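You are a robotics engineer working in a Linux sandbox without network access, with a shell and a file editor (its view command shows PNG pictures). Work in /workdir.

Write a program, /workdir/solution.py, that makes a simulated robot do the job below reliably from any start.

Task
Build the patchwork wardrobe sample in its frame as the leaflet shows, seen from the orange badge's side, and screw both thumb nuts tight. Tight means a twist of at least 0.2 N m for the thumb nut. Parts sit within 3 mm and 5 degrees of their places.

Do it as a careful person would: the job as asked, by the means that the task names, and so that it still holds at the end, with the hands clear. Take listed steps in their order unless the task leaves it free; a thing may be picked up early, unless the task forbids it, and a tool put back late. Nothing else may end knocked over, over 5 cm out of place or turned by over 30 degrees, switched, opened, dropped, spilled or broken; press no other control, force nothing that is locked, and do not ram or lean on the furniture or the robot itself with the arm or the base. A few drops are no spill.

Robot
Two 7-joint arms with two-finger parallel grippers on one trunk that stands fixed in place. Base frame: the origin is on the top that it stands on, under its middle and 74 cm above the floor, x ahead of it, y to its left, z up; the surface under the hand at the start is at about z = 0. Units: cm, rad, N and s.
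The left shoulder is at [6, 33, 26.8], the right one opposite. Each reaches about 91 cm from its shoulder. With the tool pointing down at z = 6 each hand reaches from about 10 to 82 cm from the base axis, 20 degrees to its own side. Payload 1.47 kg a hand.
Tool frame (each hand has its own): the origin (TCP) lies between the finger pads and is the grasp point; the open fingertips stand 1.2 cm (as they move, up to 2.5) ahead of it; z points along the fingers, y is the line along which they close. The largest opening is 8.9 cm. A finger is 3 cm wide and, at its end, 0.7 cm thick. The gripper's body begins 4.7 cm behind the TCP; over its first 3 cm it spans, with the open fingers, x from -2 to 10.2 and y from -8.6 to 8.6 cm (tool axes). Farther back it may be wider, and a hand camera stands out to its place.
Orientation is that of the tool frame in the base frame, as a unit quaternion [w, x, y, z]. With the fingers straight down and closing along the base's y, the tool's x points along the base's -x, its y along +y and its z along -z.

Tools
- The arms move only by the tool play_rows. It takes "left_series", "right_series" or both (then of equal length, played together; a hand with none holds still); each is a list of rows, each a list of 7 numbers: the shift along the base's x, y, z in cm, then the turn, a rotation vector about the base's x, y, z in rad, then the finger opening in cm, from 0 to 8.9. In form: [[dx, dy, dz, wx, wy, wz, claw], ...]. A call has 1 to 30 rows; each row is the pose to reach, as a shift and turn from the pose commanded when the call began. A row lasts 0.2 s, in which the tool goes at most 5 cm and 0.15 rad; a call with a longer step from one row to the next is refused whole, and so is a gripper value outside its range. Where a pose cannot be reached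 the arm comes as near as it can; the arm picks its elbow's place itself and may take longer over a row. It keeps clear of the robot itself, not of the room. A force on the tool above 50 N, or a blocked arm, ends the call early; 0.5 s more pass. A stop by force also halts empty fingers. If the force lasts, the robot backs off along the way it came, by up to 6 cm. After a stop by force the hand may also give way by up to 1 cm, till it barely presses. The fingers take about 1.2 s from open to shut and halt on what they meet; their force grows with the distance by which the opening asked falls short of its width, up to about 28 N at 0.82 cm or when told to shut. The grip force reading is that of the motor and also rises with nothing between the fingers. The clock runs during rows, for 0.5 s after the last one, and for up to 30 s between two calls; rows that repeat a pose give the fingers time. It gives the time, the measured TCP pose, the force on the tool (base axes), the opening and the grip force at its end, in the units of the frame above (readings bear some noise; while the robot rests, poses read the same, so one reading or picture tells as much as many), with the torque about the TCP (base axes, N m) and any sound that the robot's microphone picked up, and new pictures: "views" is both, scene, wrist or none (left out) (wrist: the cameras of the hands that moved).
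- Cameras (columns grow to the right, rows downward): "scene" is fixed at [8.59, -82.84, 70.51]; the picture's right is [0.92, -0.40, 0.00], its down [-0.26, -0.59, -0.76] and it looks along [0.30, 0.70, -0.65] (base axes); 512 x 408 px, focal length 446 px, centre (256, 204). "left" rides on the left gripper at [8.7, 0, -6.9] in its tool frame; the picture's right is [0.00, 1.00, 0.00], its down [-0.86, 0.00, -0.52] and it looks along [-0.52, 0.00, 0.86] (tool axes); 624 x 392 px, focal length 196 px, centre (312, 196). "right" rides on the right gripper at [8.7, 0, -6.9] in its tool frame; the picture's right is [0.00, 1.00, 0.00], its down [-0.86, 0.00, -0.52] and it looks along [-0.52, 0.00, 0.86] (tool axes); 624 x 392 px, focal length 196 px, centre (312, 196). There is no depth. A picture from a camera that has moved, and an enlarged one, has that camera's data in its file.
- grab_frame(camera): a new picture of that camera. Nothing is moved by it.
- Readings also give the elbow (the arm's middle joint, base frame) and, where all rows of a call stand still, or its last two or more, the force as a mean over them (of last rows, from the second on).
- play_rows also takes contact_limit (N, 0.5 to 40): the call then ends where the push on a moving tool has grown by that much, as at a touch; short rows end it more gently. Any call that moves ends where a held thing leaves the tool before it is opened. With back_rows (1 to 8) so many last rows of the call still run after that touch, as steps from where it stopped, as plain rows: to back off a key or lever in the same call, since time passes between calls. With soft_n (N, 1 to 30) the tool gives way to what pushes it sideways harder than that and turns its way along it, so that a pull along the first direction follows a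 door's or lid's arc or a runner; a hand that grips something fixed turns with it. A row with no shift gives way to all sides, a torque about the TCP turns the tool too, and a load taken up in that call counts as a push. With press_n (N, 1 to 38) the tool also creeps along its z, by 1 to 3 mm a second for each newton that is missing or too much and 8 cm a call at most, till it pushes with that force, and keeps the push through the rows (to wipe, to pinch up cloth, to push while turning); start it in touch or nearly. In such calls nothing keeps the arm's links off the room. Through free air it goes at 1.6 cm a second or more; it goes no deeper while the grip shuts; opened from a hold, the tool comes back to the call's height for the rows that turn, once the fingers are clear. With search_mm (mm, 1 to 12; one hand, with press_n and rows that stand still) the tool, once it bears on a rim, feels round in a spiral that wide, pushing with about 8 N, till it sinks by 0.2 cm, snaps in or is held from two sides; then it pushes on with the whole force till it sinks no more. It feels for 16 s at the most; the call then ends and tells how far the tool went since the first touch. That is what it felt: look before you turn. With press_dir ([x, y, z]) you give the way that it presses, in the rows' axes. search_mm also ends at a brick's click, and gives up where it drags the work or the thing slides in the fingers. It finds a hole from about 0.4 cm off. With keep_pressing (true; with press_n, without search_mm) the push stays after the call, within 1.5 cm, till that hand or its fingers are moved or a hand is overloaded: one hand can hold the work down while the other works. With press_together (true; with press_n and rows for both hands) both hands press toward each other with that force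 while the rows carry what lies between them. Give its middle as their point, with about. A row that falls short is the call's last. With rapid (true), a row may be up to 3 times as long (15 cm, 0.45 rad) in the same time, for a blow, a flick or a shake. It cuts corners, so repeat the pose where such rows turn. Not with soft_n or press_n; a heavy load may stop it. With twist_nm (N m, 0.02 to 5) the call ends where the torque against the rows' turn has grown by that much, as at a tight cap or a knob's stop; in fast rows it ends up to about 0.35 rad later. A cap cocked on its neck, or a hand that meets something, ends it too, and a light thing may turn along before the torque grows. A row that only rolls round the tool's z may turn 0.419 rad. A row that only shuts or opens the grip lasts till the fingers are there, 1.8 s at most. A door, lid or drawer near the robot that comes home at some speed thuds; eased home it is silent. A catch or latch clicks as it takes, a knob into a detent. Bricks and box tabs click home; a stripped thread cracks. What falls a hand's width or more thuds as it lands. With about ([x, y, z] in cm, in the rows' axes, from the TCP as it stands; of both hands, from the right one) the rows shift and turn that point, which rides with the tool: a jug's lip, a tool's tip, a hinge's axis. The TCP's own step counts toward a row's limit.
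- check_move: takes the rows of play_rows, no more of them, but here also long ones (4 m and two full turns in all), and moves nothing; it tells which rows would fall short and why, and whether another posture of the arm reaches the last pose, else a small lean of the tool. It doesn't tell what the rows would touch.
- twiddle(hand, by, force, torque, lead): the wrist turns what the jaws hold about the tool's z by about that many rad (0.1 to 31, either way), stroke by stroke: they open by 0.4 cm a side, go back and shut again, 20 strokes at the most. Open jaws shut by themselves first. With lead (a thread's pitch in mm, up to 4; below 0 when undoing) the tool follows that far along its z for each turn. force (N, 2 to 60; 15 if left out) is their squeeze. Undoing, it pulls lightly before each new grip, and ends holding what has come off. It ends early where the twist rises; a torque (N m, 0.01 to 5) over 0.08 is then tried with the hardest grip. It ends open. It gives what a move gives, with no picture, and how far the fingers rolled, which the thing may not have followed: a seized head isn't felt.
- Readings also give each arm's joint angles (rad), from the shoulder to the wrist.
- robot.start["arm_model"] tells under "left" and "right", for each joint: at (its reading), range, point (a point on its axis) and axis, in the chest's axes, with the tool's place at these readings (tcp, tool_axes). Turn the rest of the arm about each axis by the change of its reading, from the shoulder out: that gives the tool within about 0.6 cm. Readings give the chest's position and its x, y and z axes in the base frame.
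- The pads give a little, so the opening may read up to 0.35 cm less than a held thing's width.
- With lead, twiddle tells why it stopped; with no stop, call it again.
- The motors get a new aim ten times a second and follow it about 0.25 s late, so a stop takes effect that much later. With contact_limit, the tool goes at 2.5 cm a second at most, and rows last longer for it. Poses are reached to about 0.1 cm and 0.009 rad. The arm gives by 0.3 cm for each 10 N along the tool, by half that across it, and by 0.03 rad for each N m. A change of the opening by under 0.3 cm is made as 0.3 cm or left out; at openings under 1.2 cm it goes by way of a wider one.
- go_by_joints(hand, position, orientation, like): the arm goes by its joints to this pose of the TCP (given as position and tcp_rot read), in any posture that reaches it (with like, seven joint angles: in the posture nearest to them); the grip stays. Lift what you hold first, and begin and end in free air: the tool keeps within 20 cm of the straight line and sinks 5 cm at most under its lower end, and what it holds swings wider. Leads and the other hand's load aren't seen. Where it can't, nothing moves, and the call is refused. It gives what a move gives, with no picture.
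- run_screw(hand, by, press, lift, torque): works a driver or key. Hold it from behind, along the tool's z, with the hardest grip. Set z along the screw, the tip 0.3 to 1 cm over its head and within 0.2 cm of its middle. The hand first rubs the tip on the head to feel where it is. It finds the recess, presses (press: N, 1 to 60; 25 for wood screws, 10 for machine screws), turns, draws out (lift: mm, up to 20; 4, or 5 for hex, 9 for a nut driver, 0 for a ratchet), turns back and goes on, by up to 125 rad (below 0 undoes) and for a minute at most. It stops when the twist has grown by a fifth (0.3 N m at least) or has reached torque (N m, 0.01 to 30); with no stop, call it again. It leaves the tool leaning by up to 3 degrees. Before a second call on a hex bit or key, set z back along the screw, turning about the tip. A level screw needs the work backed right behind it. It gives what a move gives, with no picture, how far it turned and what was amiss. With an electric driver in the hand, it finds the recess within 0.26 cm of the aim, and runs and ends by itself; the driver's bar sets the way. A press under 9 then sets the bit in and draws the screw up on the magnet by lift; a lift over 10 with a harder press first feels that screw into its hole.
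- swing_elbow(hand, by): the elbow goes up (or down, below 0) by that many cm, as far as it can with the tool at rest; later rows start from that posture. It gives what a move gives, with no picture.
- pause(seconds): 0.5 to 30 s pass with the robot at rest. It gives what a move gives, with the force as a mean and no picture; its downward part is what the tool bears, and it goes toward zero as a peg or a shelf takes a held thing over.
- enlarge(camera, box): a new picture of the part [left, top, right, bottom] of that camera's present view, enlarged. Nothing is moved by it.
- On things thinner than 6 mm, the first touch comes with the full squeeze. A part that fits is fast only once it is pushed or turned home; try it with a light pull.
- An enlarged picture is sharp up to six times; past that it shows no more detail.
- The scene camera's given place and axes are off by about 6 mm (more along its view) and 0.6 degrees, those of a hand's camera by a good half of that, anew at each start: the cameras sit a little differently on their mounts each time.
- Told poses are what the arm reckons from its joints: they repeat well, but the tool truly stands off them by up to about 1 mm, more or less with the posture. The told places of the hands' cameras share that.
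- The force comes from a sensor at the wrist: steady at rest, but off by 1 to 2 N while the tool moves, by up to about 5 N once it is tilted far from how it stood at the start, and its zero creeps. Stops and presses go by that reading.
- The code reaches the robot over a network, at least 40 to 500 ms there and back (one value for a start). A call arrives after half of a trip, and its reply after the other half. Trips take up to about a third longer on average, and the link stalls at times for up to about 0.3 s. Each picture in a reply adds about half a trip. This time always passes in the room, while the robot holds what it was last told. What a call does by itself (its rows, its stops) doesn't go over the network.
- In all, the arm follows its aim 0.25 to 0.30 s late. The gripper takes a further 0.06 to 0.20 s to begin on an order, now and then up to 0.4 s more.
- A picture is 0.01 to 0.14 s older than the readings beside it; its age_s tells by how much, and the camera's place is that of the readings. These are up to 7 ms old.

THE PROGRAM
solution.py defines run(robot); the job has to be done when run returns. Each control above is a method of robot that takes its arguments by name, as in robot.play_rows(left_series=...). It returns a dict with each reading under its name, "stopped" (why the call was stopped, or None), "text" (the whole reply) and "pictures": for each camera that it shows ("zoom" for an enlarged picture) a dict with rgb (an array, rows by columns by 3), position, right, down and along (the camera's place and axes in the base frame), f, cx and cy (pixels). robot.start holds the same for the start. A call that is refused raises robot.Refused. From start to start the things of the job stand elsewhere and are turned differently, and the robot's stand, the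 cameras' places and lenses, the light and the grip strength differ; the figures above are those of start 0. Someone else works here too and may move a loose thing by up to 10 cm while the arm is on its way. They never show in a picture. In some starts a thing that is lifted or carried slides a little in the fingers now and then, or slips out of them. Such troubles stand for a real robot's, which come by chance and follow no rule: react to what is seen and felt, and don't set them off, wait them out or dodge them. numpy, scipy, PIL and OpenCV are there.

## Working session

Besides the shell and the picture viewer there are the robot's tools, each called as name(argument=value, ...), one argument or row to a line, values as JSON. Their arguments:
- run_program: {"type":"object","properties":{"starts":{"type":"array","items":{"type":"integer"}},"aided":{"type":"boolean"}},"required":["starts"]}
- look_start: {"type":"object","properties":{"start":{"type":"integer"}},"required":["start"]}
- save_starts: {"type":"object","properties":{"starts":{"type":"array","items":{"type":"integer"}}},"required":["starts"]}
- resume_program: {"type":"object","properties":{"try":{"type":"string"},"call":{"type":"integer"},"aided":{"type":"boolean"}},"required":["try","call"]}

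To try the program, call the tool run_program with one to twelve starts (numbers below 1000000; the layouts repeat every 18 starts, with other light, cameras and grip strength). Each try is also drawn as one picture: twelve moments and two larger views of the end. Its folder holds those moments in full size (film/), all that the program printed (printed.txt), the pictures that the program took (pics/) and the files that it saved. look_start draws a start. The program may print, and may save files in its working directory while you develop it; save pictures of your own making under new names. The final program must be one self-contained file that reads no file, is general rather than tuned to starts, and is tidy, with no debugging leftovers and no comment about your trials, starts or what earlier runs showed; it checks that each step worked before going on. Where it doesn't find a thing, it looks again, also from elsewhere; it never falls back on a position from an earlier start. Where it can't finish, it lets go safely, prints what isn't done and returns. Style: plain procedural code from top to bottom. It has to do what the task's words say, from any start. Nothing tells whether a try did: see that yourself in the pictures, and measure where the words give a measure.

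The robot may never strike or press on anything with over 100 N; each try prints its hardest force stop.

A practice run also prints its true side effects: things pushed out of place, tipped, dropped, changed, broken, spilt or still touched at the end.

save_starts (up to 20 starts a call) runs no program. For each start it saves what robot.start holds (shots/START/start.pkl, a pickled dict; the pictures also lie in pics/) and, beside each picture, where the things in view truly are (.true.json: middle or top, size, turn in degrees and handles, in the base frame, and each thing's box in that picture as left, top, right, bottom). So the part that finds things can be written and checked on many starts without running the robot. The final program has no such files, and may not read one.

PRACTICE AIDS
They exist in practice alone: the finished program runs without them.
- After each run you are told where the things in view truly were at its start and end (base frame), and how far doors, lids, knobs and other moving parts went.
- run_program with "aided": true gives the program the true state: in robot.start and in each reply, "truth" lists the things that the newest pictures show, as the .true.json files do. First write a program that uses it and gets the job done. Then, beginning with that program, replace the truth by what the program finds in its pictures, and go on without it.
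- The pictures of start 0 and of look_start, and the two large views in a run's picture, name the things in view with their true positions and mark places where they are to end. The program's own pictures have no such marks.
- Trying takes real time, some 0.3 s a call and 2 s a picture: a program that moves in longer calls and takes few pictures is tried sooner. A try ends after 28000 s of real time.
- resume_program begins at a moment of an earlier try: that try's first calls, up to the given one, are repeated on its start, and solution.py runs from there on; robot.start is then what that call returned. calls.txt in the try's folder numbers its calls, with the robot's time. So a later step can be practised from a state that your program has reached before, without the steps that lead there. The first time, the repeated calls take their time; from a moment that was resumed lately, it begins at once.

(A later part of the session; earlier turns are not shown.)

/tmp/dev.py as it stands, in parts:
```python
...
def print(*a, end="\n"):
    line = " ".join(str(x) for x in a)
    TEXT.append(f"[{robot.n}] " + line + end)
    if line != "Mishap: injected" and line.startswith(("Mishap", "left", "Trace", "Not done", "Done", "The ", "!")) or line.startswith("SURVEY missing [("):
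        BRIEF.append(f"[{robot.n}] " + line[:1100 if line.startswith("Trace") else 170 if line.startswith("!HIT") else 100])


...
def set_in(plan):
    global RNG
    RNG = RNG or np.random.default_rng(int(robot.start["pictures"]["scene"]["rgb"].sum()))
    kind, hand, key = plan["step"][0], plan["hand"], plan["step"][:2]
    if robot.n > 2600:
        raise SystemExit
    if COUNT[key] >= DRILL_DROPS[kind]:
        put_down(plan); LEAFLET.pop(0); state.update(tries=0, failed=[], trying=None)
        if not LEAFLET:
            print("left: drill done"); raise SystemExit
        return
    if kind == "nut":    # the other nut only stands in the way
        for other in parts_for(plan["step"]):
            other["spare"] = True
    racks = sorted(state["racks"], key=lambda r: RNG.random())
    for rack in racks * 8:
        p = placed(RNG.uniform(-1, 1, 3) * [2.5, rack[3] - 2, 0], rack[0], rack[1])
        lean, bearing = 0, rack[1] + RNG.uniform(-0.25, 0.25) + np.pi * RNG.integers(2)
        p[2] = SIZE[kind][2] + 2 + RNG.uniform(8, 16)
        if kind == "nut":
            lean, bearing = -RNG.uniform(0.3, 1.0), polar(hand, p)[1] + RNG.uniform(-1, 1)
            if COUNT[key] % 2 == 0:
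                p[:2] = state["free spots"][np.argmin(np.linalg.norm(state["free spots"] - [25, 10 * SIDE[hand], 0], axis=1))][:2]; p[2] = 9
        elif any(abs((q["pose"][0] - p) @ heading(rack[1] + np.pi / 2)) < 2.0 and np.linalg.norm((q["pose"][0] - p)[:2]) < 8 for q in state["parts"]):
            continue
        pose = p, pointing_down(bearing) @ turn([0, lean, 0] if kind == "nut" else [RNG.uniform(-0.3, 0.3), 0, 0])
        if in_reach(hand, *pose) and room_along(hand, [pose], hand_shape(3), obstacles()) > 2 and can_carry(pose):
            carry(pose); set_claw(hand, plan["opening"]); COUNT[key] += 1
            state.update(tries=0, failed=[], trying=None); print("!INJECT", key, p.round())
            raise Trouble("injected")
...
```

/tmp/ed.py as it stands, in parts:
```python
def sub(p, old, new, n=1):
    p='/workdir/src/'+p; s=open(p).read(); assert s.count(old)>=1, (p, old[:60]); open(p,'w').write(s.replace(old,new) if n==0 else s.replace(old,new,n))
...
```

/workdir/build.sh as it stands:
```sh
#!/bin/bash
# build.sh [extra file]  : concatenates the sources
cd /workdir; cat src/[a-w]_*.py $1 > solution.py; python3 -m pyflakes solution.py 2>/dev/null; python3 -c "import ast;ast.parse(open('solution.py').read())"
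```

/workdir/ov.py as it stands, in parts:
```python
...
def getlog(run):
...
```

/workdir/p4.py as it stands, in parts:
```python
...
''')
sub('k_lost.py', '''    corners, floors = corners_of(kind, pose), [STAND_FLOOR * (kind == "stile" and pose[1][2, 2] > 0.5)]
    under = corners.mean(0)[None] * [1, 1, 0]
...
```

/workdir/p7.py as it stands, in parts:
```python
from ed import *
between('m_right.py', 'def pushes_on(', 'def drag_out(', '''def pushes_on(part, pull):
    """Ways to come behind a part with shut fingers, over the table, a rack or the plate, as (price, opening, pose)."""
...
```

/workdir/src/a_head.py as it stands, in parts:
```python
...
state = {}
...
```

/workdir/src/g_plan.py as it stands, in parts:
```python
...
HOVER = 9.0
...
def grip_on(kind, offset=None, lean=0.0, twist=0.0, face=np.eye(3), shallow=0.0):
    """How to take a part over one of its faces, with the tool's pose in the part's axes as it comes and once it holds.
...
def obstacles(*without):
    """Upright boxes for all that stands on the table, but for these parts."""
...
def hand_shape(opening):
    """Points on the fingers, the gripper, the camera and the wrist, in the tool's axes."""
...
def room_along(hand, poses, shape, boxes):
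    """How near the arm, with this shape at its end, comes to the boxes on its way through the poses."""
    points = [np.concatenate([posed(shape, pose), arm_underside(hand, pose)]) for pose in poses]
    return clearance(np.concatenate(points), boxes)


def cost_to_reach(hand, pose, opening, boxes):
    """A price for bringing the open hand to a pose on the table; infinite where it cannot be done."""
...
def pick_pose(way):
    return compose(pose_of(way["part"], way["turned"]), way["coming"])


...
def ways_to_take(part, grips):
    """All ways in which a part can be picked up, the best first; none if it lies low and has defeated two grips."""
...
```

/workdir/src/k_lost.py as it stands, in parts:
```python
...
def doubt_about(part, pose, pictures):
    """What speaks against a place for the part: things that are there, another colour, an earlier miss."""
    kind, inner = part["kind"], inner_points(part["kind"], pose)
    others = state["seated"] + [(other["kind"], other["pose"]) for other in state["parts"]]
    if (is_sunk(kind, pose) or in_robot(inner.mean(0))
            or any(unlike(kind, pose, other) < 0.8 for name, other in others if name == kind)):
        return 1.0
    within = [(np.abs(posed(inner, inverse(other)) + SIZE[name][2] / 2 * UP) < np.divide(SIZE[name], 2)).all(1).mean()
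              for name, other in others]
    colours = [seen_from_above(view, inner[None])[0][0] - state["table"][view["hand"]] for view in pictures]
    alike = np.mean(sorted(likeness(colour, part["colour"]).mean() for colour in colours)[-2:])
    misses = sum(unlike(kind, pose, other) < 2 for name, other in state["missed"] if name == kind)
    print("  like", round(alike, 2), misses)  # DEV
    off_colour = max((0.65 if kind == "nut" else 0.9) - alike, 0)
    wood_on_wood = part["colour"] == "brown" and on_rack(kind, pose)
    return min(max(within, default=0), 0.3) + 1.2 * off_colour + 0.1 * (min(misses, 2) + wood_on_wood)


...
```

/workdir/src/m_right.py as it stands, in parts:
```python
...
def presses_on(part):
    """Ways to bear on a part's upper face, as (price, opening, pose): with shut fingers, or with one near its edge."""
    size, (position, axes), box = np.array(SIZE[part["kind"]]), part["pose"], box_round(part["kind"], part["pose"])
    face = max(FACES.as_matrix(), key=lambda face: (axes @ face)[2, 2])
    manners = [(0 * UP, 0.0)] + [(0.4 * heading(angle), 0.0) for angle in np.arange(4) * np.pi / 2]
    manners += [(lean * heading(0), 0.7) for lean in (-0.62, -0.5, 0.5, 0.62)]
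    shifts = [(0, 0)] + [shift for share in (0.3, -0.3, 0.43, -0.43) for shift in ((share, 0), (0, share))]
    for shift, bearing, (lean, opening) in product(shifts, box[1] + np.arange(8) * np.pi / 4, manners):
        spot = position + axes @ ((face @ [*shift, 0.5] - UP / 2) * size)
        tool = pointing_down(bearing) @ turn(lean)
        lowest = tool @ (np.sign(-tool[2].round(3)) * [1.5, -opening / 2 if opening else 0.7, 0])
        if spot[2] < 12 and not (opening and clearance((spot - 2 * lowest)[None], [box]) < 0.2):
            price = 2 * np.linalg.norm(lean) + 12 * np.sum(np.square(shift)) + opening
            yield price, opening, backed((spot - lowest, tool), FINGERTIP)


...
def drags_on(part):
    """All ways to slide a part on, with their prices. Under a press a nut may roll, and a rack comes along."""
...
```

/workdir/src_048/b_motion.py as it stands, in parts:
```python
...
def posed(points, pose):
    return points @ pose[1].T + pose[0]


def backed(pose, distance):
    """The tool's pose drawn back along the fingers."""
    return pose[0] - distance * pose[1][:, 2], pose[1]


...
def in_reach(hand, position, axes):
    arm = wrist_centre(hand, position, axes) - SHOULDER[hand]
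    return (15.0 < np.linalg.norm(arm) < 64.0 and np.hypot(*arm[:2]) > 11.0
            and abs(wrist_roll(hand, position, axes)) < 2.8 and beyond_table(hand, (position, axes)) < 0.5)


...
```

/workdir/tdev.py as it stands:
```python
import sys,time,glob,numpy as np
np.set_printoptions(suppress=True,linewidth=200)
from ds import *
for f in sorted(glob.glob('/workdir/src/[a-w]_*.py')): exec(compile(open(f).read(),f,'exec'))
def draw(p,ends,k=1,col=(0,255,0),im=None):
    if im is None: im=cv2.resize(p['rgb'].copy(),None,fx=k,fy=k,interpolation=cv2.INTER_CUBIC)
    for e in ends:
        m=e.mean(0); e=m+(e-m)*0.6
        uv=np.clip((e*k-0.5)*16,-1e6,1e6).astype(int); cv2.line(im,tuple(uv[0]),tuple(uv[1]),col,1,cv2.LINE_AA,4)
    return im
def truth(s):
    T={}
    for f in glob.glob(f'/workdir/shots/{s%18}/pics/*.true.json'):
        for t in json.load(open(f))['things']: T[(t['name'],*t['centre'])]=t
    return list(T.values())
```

```bash
cd /workdir; cat src/b_motion.py
```

```text
# ---------------------------------------------------------------- poses and moves

def wrap(angle):
    return (angle + np.pi) % (2 * np.pi) - np.pi


def heading(angle):
    return np.array([np.cos(angle), np.sin(angle), 0.0])


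def turn(vector):
    return Rotation.from_rotvec(vector).as_matrix()


def turn_vector(matrix):
    return Rotation.from_matrix(matrix).as_rotvec()


def compose(outer, inner):
    return outer[0] + outer[1] @ inner[0], outer[1] @ inner[1]


def inverse(pose):
    return -pose[0] @ pose[1], pose[1].T


def posed(points, pose):
    return points @ pose[1].T + pose[0]


def backed(pose, distance):
    """The tool's pose drawn back along the fingers."""
    return pose[0] - distance * pose[1][:, 2], pose[1]


def shifted(pose, shift):
    return pose[0] + shift, pose[1]


def pointing_down(bearing):
    """Tool axes with the fingers straight down and the camera towards the bearing."""
    return np.column_stack([heading(bearing), heading(bearing - np.pi / 2), -UP])


def shortest_turn(start, end):
    """The least rotation vector that takes one direction into another."""
    axis = np.cross(start, end)
    size = np.linalg.norm(axis)
    return axis / size * np.arctan2(size, start @ end) if size > 1e-9 else np.zeros(3)


def lean_and_bearing(axes):
    lean = shortest_turn(-UP, axes[:, 2])
    x = turn(-lean) @ axes[:, 0]
    return lean, np.arctan2(x[1], x[0])


def polar(hand, position):
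    """Radius and azimuth of a point about the hand's shoulder."""
    d = position[:2] - SHOULDER[hand][:2]
    return np.hypot(*d), np.arctan2(d[1], d[0])


def around(hand, radius, azimuth, height):
    return SHOULDER[hand] * [1, 1, 0] + radius * heading(azimuth) + height * UP


def measured(hand):
    w, x, y, z = state["reply"][hand + "_tcp_rot"]
    return np.array(state["reply"][hand + "_position"]), Rotation.from_quat([x, y, z, w]).as_matrix()


def finger_gap(hand):
    return state["reply"][hand + "_finger_gap"]


def holding(hand):
    return bool(state["held"]) and state["held"]["hand"] == hand


def as_rows(hand, poses):
    """Rows for the poses, with turns that run on smoothly past half a turn."""
    (origin, origin_axes), rows, last = state["aim"][hand], [], np.zeros(3)
    for position, axes in poses:
        w = turn_vector(axes @ origin_axes.T)
        whole_turn = 2 * np.pi * w / max(np.linalg.norm(w), 1e-9)
        last = min((w, w - whole_turn), key=lambda option: np.linalg.norm(option - last))
        rows.append([float(v) for v in (*(position - origin), *last, state["claw"][hand])])
    return rows


def play(hand, poses, **options):
    """Plays poses (position, axes) as rows; gives why the arm stopped short, or None."""
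    for first in range(0, len(poses), 30):
        chunk = poses[first:first + 30]
        start = state["aim"][hand]
        state["reply"] = robot.play_rows(**{hand + "_series": as_rows(hand, chunk)}, **options)
        position, axes = measured(hand)
        goal, goal_axes = chunk[-1]
        error, twist = position - goal, turn_vector(axes @ goal_axes.T)
        stopped = state["reply"]["stopped"]
        if not stopped and np.linalg.norm(error) < 0.5 and np.linalg.norm(twist) < 0.04:
            state["aim"][hand] = goal + 0.15 * error, turn(0.15 * twist) @ goal_axes
            continue
        state["aim"][hand] = position, axes
        if stopped and "row's line" in stopped:
            line = straight([start] + chunk, 0.02, 0.002)
            state["aim"][hand] = min(line, key=lambda pose: np.linalg.norm(pose[0] - position))
        return stopped or FELL_SHORT
    return None


def straight(poses, step, turn_step=0.12):
    """Poses along straight lines through the given ones, in steps no longer than asked."""
    out = []
    for (p0, axes0), (p1, axes1) in zip(poses, poses[1:]):
        w = turn_vector(axes1 @ axes0.T)
        n = int(max(np.linalg.norm(p1 - p0) / step, np.linalg.norm(w) / turn_step)) + 1
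        out += [(p0 + (p1 - p0) * i / n, turn(w * i / n) @ axes0) for i in range(1, n + 1)]
    return out


def move(hand, position, axes=None, step=2.5, rest=0, **options):
    """Goes straight to a pose and rests there for some rows."""
    axes = state["aim"][hand][1] if axes is None else axes
    poses = straight([state["aim"][hand], (position, axes)], step)
    return play(hand, poses + poses[-1:] * rest, **options)


def settle(hand, pose, tries=3):
    """Goes to a pose and trims what the readings show to be left over."""
    aim = pose
    for _ in range(tries):
        move(hand, *aim)
        position, axes = measured(hand)
        error, twist = pose[0] - position, turn_vector(pose[1] @ axes.T)
        if np.linalg.norm(error[:2]) < 0.05 and np.abs(twist).max() < 0.0035:
            return
        aim = aim[0] + 0.7 * error, turn(0.7 * twist) @ aim[1]


def set_claw(hand, opening):
    state["claw"][hand] = opening
    return play(hand, [state["aim"][hand]] * 2)


def wrist_roll(hand, position, axes):
    """The camera's bearing from the arm's outward direction; the wrist ends near half a turn."""
    return wrap(lean_and_bearing(axes)[1] - polar(hand, position)[1])


def eased_wrist(hand, share):
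    """Upright tool axes that take this share of its winding out of the last joint."""
    winding = SIDE[hand] * state["reply"][hand + "_joint angles"][6]
    return pointing_down(lean_and_bearing(measured(hand)[1])[1] - share * winding)


def wrist_centre(hand, position, axes):
    outward = heading(polar(hand, position - 24.7 * axes[:, 2])[1])
    across = outward - axes[:, 2] * (outward @ axes[:, 2])
    return position - 24.7 * axes[:, 2] - 7.6 * across / np.linalg.norm(across)


def elbow_when_up(hand, pose):
    wrist = wrist_centre(hand, *pose)
    span = np.linalg.norm(wrist - SHOULDER[hand])
    way = (wrist - SHOULDER[hand]) / span
    along = np.clip((span ** 2 + 29.8 ** 2 - 35.1 ** 2) / (2 * span), -29.8, 29.8)
    above = (UP - way * way[2]) / np.hypot(*way[:2])
    return SHOULDER[hand] + along * way + np.sqrt(29.8 ** 2 - along ** 2) * above


def beyond_table(hand, pose):
    """How far the hand, or what it holds, juts out past the table's far edge toward the wall."""
    points = np.concatenate([cube([2.8, 0, -8], [15.2, 10.4, 8]), cube([0, 0, -25], [9, 9, 0])])
    if holding(hand):
        points = np.concatenate([points, corners_of(state["held"]["part"]["kind"], state["held"]["pose"])])
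    return posed(points, pose)[:, 0].max() - state["far edge"]


def in_reach(hand, position, axes):
    arm = wrist_centre(hand, position, axes) - SHOULDER[hand]
    return (15.0 < np.linalg.norm(arm) < 64.0 and np.hypot(*arm[:2]) > 11.0
            and abs(wrist_roll(hand, position, axes)) < 2.8 and beyond_table(hand, (position, axes)) < 0.5)


def highest(radius):
    """How high the TCP gets at this radius, pointing down."""
    return 2.1 + np.sqrt(max(63.5 ** 2 - (radius - 7.6) ** 2, 0))


def farthest(height):
    return 7.6 + np.sqrt(63.5 ** 2 - (height - 2.1) ** 2)


def swing(hand, corners):
    """Poses through the given ones that swing about the shoulder and keep within the wrist's range."""
    figures = [np.r_[polar(hand, p), p[2], wrist_roll(hand, p, axes), lean_and_bearing(axes)[0]]
               for p, axes in corners]
    poses = corners[:1]
    for start, end in zip(figures, figures[1:]):
        change = end - start
        shift = np.linalg.norm(change[:3] * [1, max(start[0], end[0]), 1])
        twist = abs(change[1] + change[3]) + np.linalg.norm(change[4:])
        if shift > 0.05 or twist > 0.005:
            for t in [*np.linspace(0, 1, int(max(shift / 3.8, twist / 0.13)) + 2)[1:], 1.0]:
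                radius, azimuth, height, roll, *lean = start + t * change
                pose = around(hand, radius, azimuth, height), turn(lean) @ pointing_down(azimuth + roll)
                poses.append(shifted(pose, -max(beyond_table(hand, pose) - 0.5, 0) * heading(0)))
    return straight(poses + corners[-1:], 4.8, 0.145)


def way_up(hand, pose, height):
    """The corners of the way from a pose up to a travelling height."""
    radius, azimuth = polar(hand, pose[0])
    if pose[0][2] >= height and radius <= farthest(height):
        return [pose]
    radius = max(radius, 25.0)
    upright = pointing_down(lean_and_bearing(pose[1])[1])
    return [pose, (around(hand, radius, azimuth, max(min(height, highest(radius)), pose[0][2])), upright),
            (around(hand, min(radius, farthest(height)), azimuth, height), upright)]


def route(hand, start, end, height):
    return swing(hand, way_up(hand, start, height) + way_up(hand, end, height)[::-1])


def can_follow(hand, poses):
    """Whether the arm can follow the poses from where it is without meeting the robot itself."""
    spaced = [poses[i] for i in np.unique(np.linspace(0, len(poses) - 1, 30).round().astype(int))]
    try:
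        text = robot.check_move(**{hand + "_series": as_rows(hand, spaced)})["text"]
    except robot.Refused as refusal:
        text = str(refusal)
    if "every row is in reach" not in text: print("CANNOT", hand, poses[-1][0].round(), text[text.find("("):][:70])  # DEV
    return "every row is in reach" in text


def raise_elbow(hand):
    """Swings the elbow back up where it has sunk sideways toward the work."""
    sunk = elbow_when_up(hand, measured(hand))[2] - state["reply"][hand + "_elbow"][2]
    if sunk > 4.0:
        print("ELBOW", hand, round(sunk), state["reply"][hand + "_joint angles"], end=" ")  # DEV
        state["reply"] = robot.swing_elbow(hand=hand, by=float(sunk - 0.5))
        print(round(elbow_when_up(hand, measured(hand))[2] - state["reply"][hand + "_elbow"][2]), state["reply"][hand + "_joint angles"], state["reply"]["stopped"], np.round(measured(hand)[0] - state["aim"][hand][0], 2))  # DEV


def travel(hand, pose, height=33.0):
    """Goes up to a travelling height, across, and down to a pose; an empty arm that gets stuck unwinds itself."""
    down = way_up(hand, pose, height)[::-1]
    for corners in [way_up(hand, state["aim"][hand], height) + down[:1]] + [down] * (len(down) > 1):
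        stopped = play(hand, swing(hand, [state["aim"][hand]] + corners[1:]))
        if stopped: print("SHORT", measured(hand)[0], state["reply"][hand + "_joint angles"], [l for l in state["reply"]["text"].split("\n") if len(l) > 75 and "axes" not in l])  # DEV
        if stopped == FELL_SHORT and not holding(hand) and state["aim"][hand][0][2] > 32:
            unwind(hand, SIDE[hand] * np.clip(SIDE[hand] * polar(hand, state["aim"][hand][0])[1], 0, 1.6))
        check(not stopped, f"the {hand} hand did not get to {np.round(pose[0])}: {stopped}")
        raise_elbow(hand)


def park(hand):
    """Takes the hand out to its side, clear of the work and of the other arm."""
    pose = around(hand, 42.0, 1.6 * SIDE[hand], 38.0), pointing_down(1.6 * SIDE[hand])
    if np.linalg.norm(state["aim"][hand][0] - pose[0]) > 2.0:
        travel(hand, pose)


def usual_joints(hand, azimuth):
    third = -0.42 * (SIDE[hand] * azimuth + 0.7)
    return [-SIDE[hand] * azimuth - third, -0.2, third, 1.7, 0.0, 1.6, 0.0]


def unwind(hand, azimuth):
    """Takes the arm by its joints into its usual posture, with the hand high over the table."""
    x, y, z, w = Rotation.from_matrix(pointing_down(azimuth)).as_quat().tolist()
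    state["reply"] = robot.go_by_joints(hand=hand, position=around(hand, 42.0, azimuth, 42.0).tolist(),
                                        orientation=[w, x, y, z], like=usual_joints(hand, float(azimuth)))
    state["aim"][hand] = measured(hand)
    print("UNWIND", hand, state["reply"][hand + "_joint angles"], state["reply"]["stopped"])  # DEV


def relax(hand):
    """Brings an empty arm back to its usual posture if its joints have wound away from it."""
    azimuth = polar(hand, state["aim"][hand][0])[1]
    if abs(state["reply"][hand + "_joint angles"][2] - usual_joints(hand, azimuth)[2]) > 0.7:
        travel(hand, (around(hand, 42.0, azimuth, 42.0), pointing_down(azimuth)))
        unwind(hand, azimuth)
```

```bash
cd /workdir; cat > t49.py <<'E'
from ov import *
d,L=getlog('050_start207'); e=[e for e in L if e['tag']=='step' and 355<e['call']<370][0]; state.update(e['state'])
for p in state['parts']:
    if np.linalg.norm(p['pose'][0][:2]-[11,22])<8: print(p['kind'],p['pose'][0].round(1),p['rest'],p['pose'][1][:,0].round(2))
part=min(state['parts'],key=lambda p:np.linalg.norm(p['pose'][0][:2]-[11,22])); part['pose']=(np.array([10.7,22.4,1.65]),np.eye(3))
step=('nut','black',1)
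grips = [grip_on('nut', 0, lean, 0) for lean in (0, 0.35, -0.35, 0.6, -0.6, 0.85, -0.85)]
W=ways_to_take(part,grips); print([(w['hand'],round(w['turned'],1),round(w['cost'],1)) for w in W])
for g in grips:
  for t in np.arange(0,6.2,np.pi/4):
    pose=pick_pose(dict(g,part=part,turned=t))
    if in_reach('left',*pose) and in_reach('left',*backed(pose,HOVER)): print(round(t,1),pose[1][:,2].round(2),round(posed(hand_shape(g['opening']),pose)[:,2].min(),2),round(room_along('left',[pose],hand_shape(g['opening']),obstacles(part)),2),round(cost_to_reach('left',pose,g['opening'],obstacles(part)),1))
D=sorted(drags_on(part),key=lambda d:d[0]); print(len(D))
for x in [x for x in D if x[2]=='left'][:6]: print(round(x[0],1),x[2],x[3],x[4][0].round(1),x[4][1][:,2].round(2),x[5],x[6].round(1))
E
python3 t49.py
```

```text
low [ 9.5 25.4  2.8] table [1.   0.05 0.  ]
nut [10.5 22.4  1.6] table [0.93 0.38 0.  ]
[('right', np.float64(1.6), np.float64(3.1)), ('right', np.float64(1.6), np.float64(3.2))]
0.0 [-0.56  0.   -0.83] 0.2 -0.36 inf
3.9 [ 0.4   0.4  -0.83] 0.2 -0.32 inf
4.7 [ 0.    0.56 -0.83] 0.2 -0.09 inf
5.5 [-0.4   0.4  -0.83] 0.2 -0.23 inf
0.8 [ 0.4   0.4  -0.83] 0.2 -0.32 inf
3.1 [-0.56  0.   -0.83] 0.2 -0.36 inf
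0.0 [-0.75  0.   -0.66] -1.74 -1.71 inf
3.9 [ 0.53  0.53 -0.66] -1.74 -0.15 inf
4.7 [ 0.    0.75 -0.66] -1.74 -0.2 inf
5.5 [-0.53  0.53 -0.66] -1.74 -0.78 inf
0.8 [ 0.53  0.53 -0.66] 0.2 -0.15 inf
3.1 [-0.75  0.   -0.66] 0.2 -0.57 inf
521
9.6 left 0.0 [10.7 21.3  4.2] [-0.    0.39 -0.92] True [ 5.7 -5.7  0. ]
9.6 left 0.0 [10.7 21.3  4.2] [-0.    0.39 -0.92] True [ 5.7 -5.7  0. ]
9.7 left 0.0 [10.9 21.4  4.2] [-0.28  0.28 -0.92] True [ 5.7 -5.7  0. ]
9.8 left 0.0 [10.7 21.3  4.2] [-0.    0.39 -0.92] True [ 3.1 -7.4  0. ]
9.9 left 0.0 [10.7 21.3  4.2] [-0.    0.39 -0.92] True [ 3.1 -7.4  0. ]
9.9 left 0.0 [10.9 21.4  4.2] [-0.28  0.28 -0.92] True [ 3.1 -7.4  0. ]
```

```bash
cd /workdir; python3 - <<'E'
from ed import *
sub('k_lost.py','''    return min(max(within, default=0), 0.3) + 1.2 * off_colour + 0.1 * (min(misses, 2) + wood_on_wood)
''','''    few_views = max(3 - len(pictures), 0)
    return min(max(within, default=0), 0.3) + 1.2 * off_colour + 0.1 * (min(misses, 2) + wood_on_wood + few_views)
''')
sub('k_lost.py','''    """What speaks against a place for the part: things that are there, another colour, an earlier miss."""''','''    """What speaks against a place for the part: things that are there, another colour, an earlier miss, few views."""''')
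sub('m_right.py','''    shifts = [(0, 0)] + [shift for share in (0.3, -0.3, 0.43, -0.43) for shift in ((share, 0), (0, share))]
''','''    shifts = [(0, 0)] + [shift for share in (0.3, -0.3, 0.43, -0.43) for shift in ((share, 0), (0, share))
                         if part["kind"] != "nut"]
''')
E
grep -E "^\[[0-9]+\] (!|Mishap|The )" runs/050_start211/dev.txt | head -32 | cut -c1-130; cat src/h_handle.py
```

```text
[113] !INJECT ('nut', 'black') [23. 11.  9.]
[113] Mishap: injected
[196] ! SEARCH nut [18.5 15.8  0.9] [ 0. -0. -1.] 0.8 0.0
[198] !PLAN ('nut', 'black', 1) right [18.5 15.8  0.1] 2.3 lay_down 364.1
[286] ! SEARCH nut [23.3 -7.   1.3] [ 0.  1. -0.] 0.78 0.0
[292] !PLAN ('nut', 'black', 1) left [23.3 -7.8  1.3] 0.5 lay_down 561.7
[379] ! SEARCH nut [26.3  5.2  0.9] [-0. -0.  1.] 0.93 0.0
[397] !INJECT ('nut', 'black') [29. 53. 17.]
[397] Mishap: injected
[470] ! SEARCH nut [27.5 54.5  1.8] [-0.15  0.71  0.69] 0.75 0.0
[473] !PLAN ('nut', 'black', 1) left [27.9 55.   2.4] 4.8 lay_down 906.8
[560] ! SEARCH nut [25.5  4.4  0.9] [0. 0. 1.] 0.91 0.0
[578] !INJECT ('nut', 'black') [23. 11.  9.]
[578] Mishap: injected
[664] ! SEARCH nut [24.  10.1  1.3] [-0. -1.  0.] 0.62 0.0
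[666] !PLAN ('nut', 'black', 1) right [24.8 10.3  1.3] 0.5 lay_down 1291.3
[756] ! SEARCH nut [23.1 -6.4  0.9] [ 0. -0.  1.] 0.95 0.0
[766] Mishap: the nut is not where it was seen
[839] ! SEARCH nut [26.6 -0.7  0.9] [0. 0. 1.] 0.94 0.0
[854] !INJECT ('nut', 'black') [32. -2. 15.]
[854] Mishap: injected
[928] ! SEARCH nut [25.2 -4.3  0.9] [ 0. -0.  1.] 0.95 0.0
[970] !INJECT ('low', 'brown') [31. 55. 17.]
[970] Mishap: injected
[1042] ! SEARCH low [26.9 56.2  1.8] [-0.   -0.85  0.53] 0.85 0.2
[1057] ! SEARCH low [ 8.5 65.7  1.4] [-0.  0.  1.] 0.0 0.96
[1071] ! SEARCH low [26.9 56.2  1.7] [-0.    0.85 -0.53] 0.9 0.21
[1072] !PLAN ('low', 'brown', 0) left [25.7 56.3  2.5] 1.6 lay_down 2026.2
[1170] ! SEARCH low [ 22.9 -10.2   1.4] [-0.  0.  1.] 0.72 0.0
[1189] !INJECT ('low', 'brown') [29. 54. 17.]
[1189] Mishap: injected
[1262] ! SEARCH low [29.1 55.7  2.9] [0. 0. 1.] 0.88 0.1
# ---------------------------------------------------------------- picking up and putting down

def measure_part(hand, part, turned):
    """Sets a part's pose by what the hovering hand sees of it; tells whether it shows where it should."""
    def outline(figures, picture):
        return placed(shape, figures[:3], figures[3])

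    kind, shape, (position, axes) = part["kind"], part_top(part["kind"]), part["pose"]
    length, width, height = SIZE[kind]
    if part["rest"] == "fallen":
        pictures = zoom_pictures(hand, corners_of(kind, part["pose"], 1.0))
        pose, share = fit_pose(pictures, kind, part["pose"], [0.3, 0.3, 0.05], 0.02)
        print("PART fallen", kind, (pose[0] - position).round(2), turn_vector(pose[1] @ axes.T).round(2), round(share, 2))  # DEV
        if share > 0.45:
            part["pose"] = pose
        return share > 0.3
    box = cube([0, 0, -height / 2 * (kind in BARS)], [min(length, 15) + 2, width + 2, height * (kind in BARS)])
    pictures = zoom_pictures(hand, posed(box, part["pose"]))
    if kind == "stile":
        guesses = [(STAND_FLOOR + height, "stand", quarter) for quarter in (0, np.pi / 2)]
    else:
        guesses = [(top, rest, 0) for _, top, rest in resting_ways(kind)]
    angle = np.arctan2(axes[1, 0], axes[0, 0]) + turned
    fits = [(*fit_outline(pictures, outline, [*position[:2], top, angle + quarter], [1, 1, 0.05, 0.1],
                          [(leeway, 0.25), *FINE], kind == "nut"), top, rest)
            for (top, rest, quarter), leeway in product(guesses, (0.8, 0.3))]
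    figures, share, top, rest = max(fits, key=lambda fit: fit[1] + 0.25 * (fit[3] == part["rest"]))
    print("PART", kind, (figures - [*position, angle]).round(2), np.round([f[1] for f in fits], 2), rest)  # DEV
    if share > 0.6:
        part.update(pose=(np.r_[figures[:2], top], turn((figures[3] - turned) * UP)), rest=rest)
    return share > (0.45 if np.linalg.norm(figures[:2] - position[:2]) < 0.15 else 0.6)


def aim_at(plan):
    """Comes down over the plan's part, measuring it on the way; tells whether the plan still fits.

    From close by, a fallen part may be hidden by what it lies against.
    """
    hand, part, before = plan["hand"], plan["part"], pick_pose(plan)
    state["claw"][hand] = plan["opening"]
    travel(hand, backed(before, HOVER))
    for gap, may_be_hidden in ((2.0, False), (1.0, part["rest"] == "fallen")):
        if not (measure_part(hand, part, plan["turned"]) or may_be_hidden):
            state["lost"] = part, before[0]
            state["missed"].append((part["kind"], part["pose"]))
            raise Trouble(f"the {part['kind']} is not where it was seen")
        if np.linalg.norm(turn_vector(pick_pose(plan)[1] @ before[1].T)) > 0.3:
            return False
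        stopped = move(hand, *backed(pick_pose(plan), gap + plan["depth"]), contact_limit=8.0)
        check(not stopped, f"the hand met something on its way to the {part['kind']}")
    return True


def holds_part():
    held = state["held"]
    return abs(finger_gap(held["hand"]) - held["width"]) < 0.4


def check_grip():
    check(holds_part(), f"the {state['held']['part']['kind']} is not in the fingers")


def forget(part):
    state["parts"] = [other for other in state["parts"] if other is not part]


def pick_up(plan):
    """Takes the part and lifts it; notes how it should sit in the hand."""
    hand, part, kind, pick = plan["hand"], plan["part"], plan["part"]["kind"], pick_pose(plan)
    part["failed grips"] = part.get("failed grips", 0) + 1
    check(descend(hand, pick, 6.0)[0] < 0.3, f"the fingers did not get down to the {kind}")
    set_claw(hand, 0.0)
    state["held"], state["lost"] = dict(plan, pose=inverse(plan["holding"])), (part, pick[0])
    print("  gap", finger_gap(hand), plan["width"])  # DEV
    if finger_gap(hand) < 0.4:
        state["missed"].append((kind, part["pose"]))
    check_grip()
    forget(part)
    part["failed grips"] = 0
    if kind in ("strip", "stile"):
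        other_width = sum(sorted(SIZE[kind])[:2]) - plan["width"]
        if abs(finger_gap(hand) - other_width) < 0.4 * abs(plan["width"] - other_width):
            quarter = turn(np.pi / 2 * np.eye(3)[np.argmax(SIZE[kind])])
            state["parts"].append(noted(part, with_axes(kind, part["pose"], part["pose"][1] @ quarter)))
            state["lost"] = None
            let_go(HOVER)
            raise Trouble(f"the {kind} lies on another side than it seemed")
    if part["rest"] == "stand":
        state["empty stands"].append(part["pose"])
    lifted = shifted(pick, 3.5 * UP)
    stopped = play(hand, straight([state["aim"][hand], lifted], 0.9) + straight([lifted, backed(pick, HOVER)], 2.5))
    check(not stopped, f"the {kind} did not come up: {stopped}")


def descend(hand, pose, limit, beyond=0.0):
    """Feels its way down to a pose, slowly at the end; gives how far above it the tool stopped, and if by a touch."""
    near = shifted(pose, 0.5 * UP)
    poses = straight([state["aim"][hand], near], 0.5, 0.03) + straight([near, shifted(pose, -beyond * UP)], 0.13)
    stopped = play(hand, poses + poses[-1:], contact_limit=limit)
    print("  down", round(measured(hand)[0][2] - pose[0][2], 2), (measured(hand)[0] - pose[0])[:2].round(2), state["reply"][hand + "_wrist_force"], stopped and stopped[:70])  # DEV
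    return measured(hand)[0][2] - pose[0][2], bool(stopped)


def pictures_of_held(poses):
    """Enlarged pictures of the held part, with the tool in each of the poses."""
    held, pictures = state["held"], []
    hand, kind = held["hand"], held["part"]["kind"]
    length, width, height = SIZE[kind]
    boxes = [cube([0, 0, -height / 2 - 0.3], [min(length, 14) + 1, width + 1, height + 2])]
    if kind == "stile":
        boxes = [cube([0, 0, -0.8], [3, 3, 4.6]), cube([0, 0, -16], [3.5, 3, 10])]
    for pose in poses:
        stopped = move(hand, *pose) if np.linalg.norm(pose[0] - state["aim"][hand][0]) > 0.3 else None
        check(not stopped, f"the {kind} was stopped on its way: {stopped}")
        check_grip()
        pictures += [dict(picture, tool=measured(hand)) for box in boxes
                     for picture in zoom_pictures(hand, posed(box, compose(measured(hand), held["pose"])))]
    return pictures


def measure_held(poses):
    """Finds how the part sits between the fingers, where it may have slid or tipped; tells if it shows clearly."""
    def sitting(figures):
        return compose((figures[:3] + tip, turn(figures[3:])), shifted(held["pose"], -tip))

    def outline(figures, picture):
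        return posed(shape, compose(picture["tool"], sitting(figures)))

    def fit(slide, pitch, leeway):
        return fit_outline(pictures, outline, [0, 0, slide, 0, pitch, 0],
                           [0.4, 0.15, 0.06 * leeway, 0.008, 0.01 * leeway, 0.008], [(0.4, 0.25), *FINE], kind == "nut")

    held, tip = state["held"], 2.0 * UP
    kind, pictures = held["part"]["kind"], pictures_of_held(poses)
    shape = part_in_hand(kind)
    figures, share = fit(0, 0, 1)
    first = share  # DEV
    if share < 0.9:
        depth, tilt = FINGERTIP - held["pose"][0][2], 0.035 if kind == "stile" else 0.11
        fits = [fit(slide, step * tilt, 5) for slide in np.arange(depth - GRIP_DEPTH[kind], depth - 0.2, 0.45)
                for step in range(-3, 4)]
        figures, share = max([(figures, share + 0.1), *fits], key=lambda found: found[1])
    print("HELD", kind, figures.round(3), round(first, 2), round(share, 2))  # DEV
    if share > 0.7:
        held["pose"] = sitting(figures)
    return share > 0.7


def tool_for(pose):
    """The tool's pose that brings the held part to this pose."""
    return compose(pose, inverse(state["held"]["pose"]))


def carry(pose):
    """Takes the held part high over everything, until the tool is in this pose."""
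    travel(state["held"]["hand"], pose, carrying_height(state["held"]))
    check_grip()


def can_carry(*poses):
    hand = state["held"]["hand"]
    return can_follow(hand, route(hand, state["aim"][hand], poses[0], carrying_height(state["held"])) + list(poses))


def let_go(rise):
    """Opens the fingers and draws them back."""
    held, state["held"] = state["held"], None
    set_claw(held["hand"], held["opening"])
    move(held["hand"], *backed(state["aim"][held["hand"]], rise))


def lower_onto_table(poses):
    """Sets the held part down in the first of the poses that the hand gets to; gives that pose.

    A part that has tipped in the fingers touches early, and is levelled by a firmer push.
    """
    held = state["held"]
    pose = next((pose for pose in islice(places_to_put(held, poses), 200)
                 if can_carry(tool_for(shifted(pose, HOVER * UP)), tool_for(pose))), None)
    check(pose, f"there is no room to put the {held['part']['kind']} down")
    state["trying"] = held["hand"], tool_for(pose)
    carry(tool_for(shifted(pose, HOVER * UP)))
    if held["by_top"] and abs(held["holding"][1][0, 2]) < 0.1:
        measure_held([state["aim"][held["hand"]]])
    move(held["hand"], *tool_for(shifted(pose, 4 * UP)), contact_limit=6.0)
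    left, _ = descend(held["hand"], tool_for(pose), 4.0, 0.3)
    if 0.5 < left < 4.5:
        left, _ = descend(held["hand"], tool_for(pose), 14.0)
    check(left < 1.0, "the way down to the table is blocked")
    check_grip()
    let_go(HOVER)
    return pose


def put_down(plan):
    """Stands the held part upright on a handy spot."""
    pose = lower_onto_table(chain(handy_poses(plan["part"], plan["step"]), free_poses(plan["part"], np.eye(3))))
    state["parts"].append(dict(plan["part"], pose=pose, rest="table"))
    state["lost"] = None
```

```bash
cd /workdir; sed -i 's/^LEAFLET = .*/LEAFLET = [[("nut", "black", 1)]]/; s/robot.n > 2600/robot.n > 1200/; s/COUNT\[key\] % 2 == 0/COUNT[key] % 3 == 2/' src/z_rack.py; cat src/x_dev.py src/z_rack.py > /tmp/dev.py; echo 'MOST_TRIES = 9' >> /tmp/dev.py; ./build.sh /tmp/dev.py
```

```text
(no output)
```

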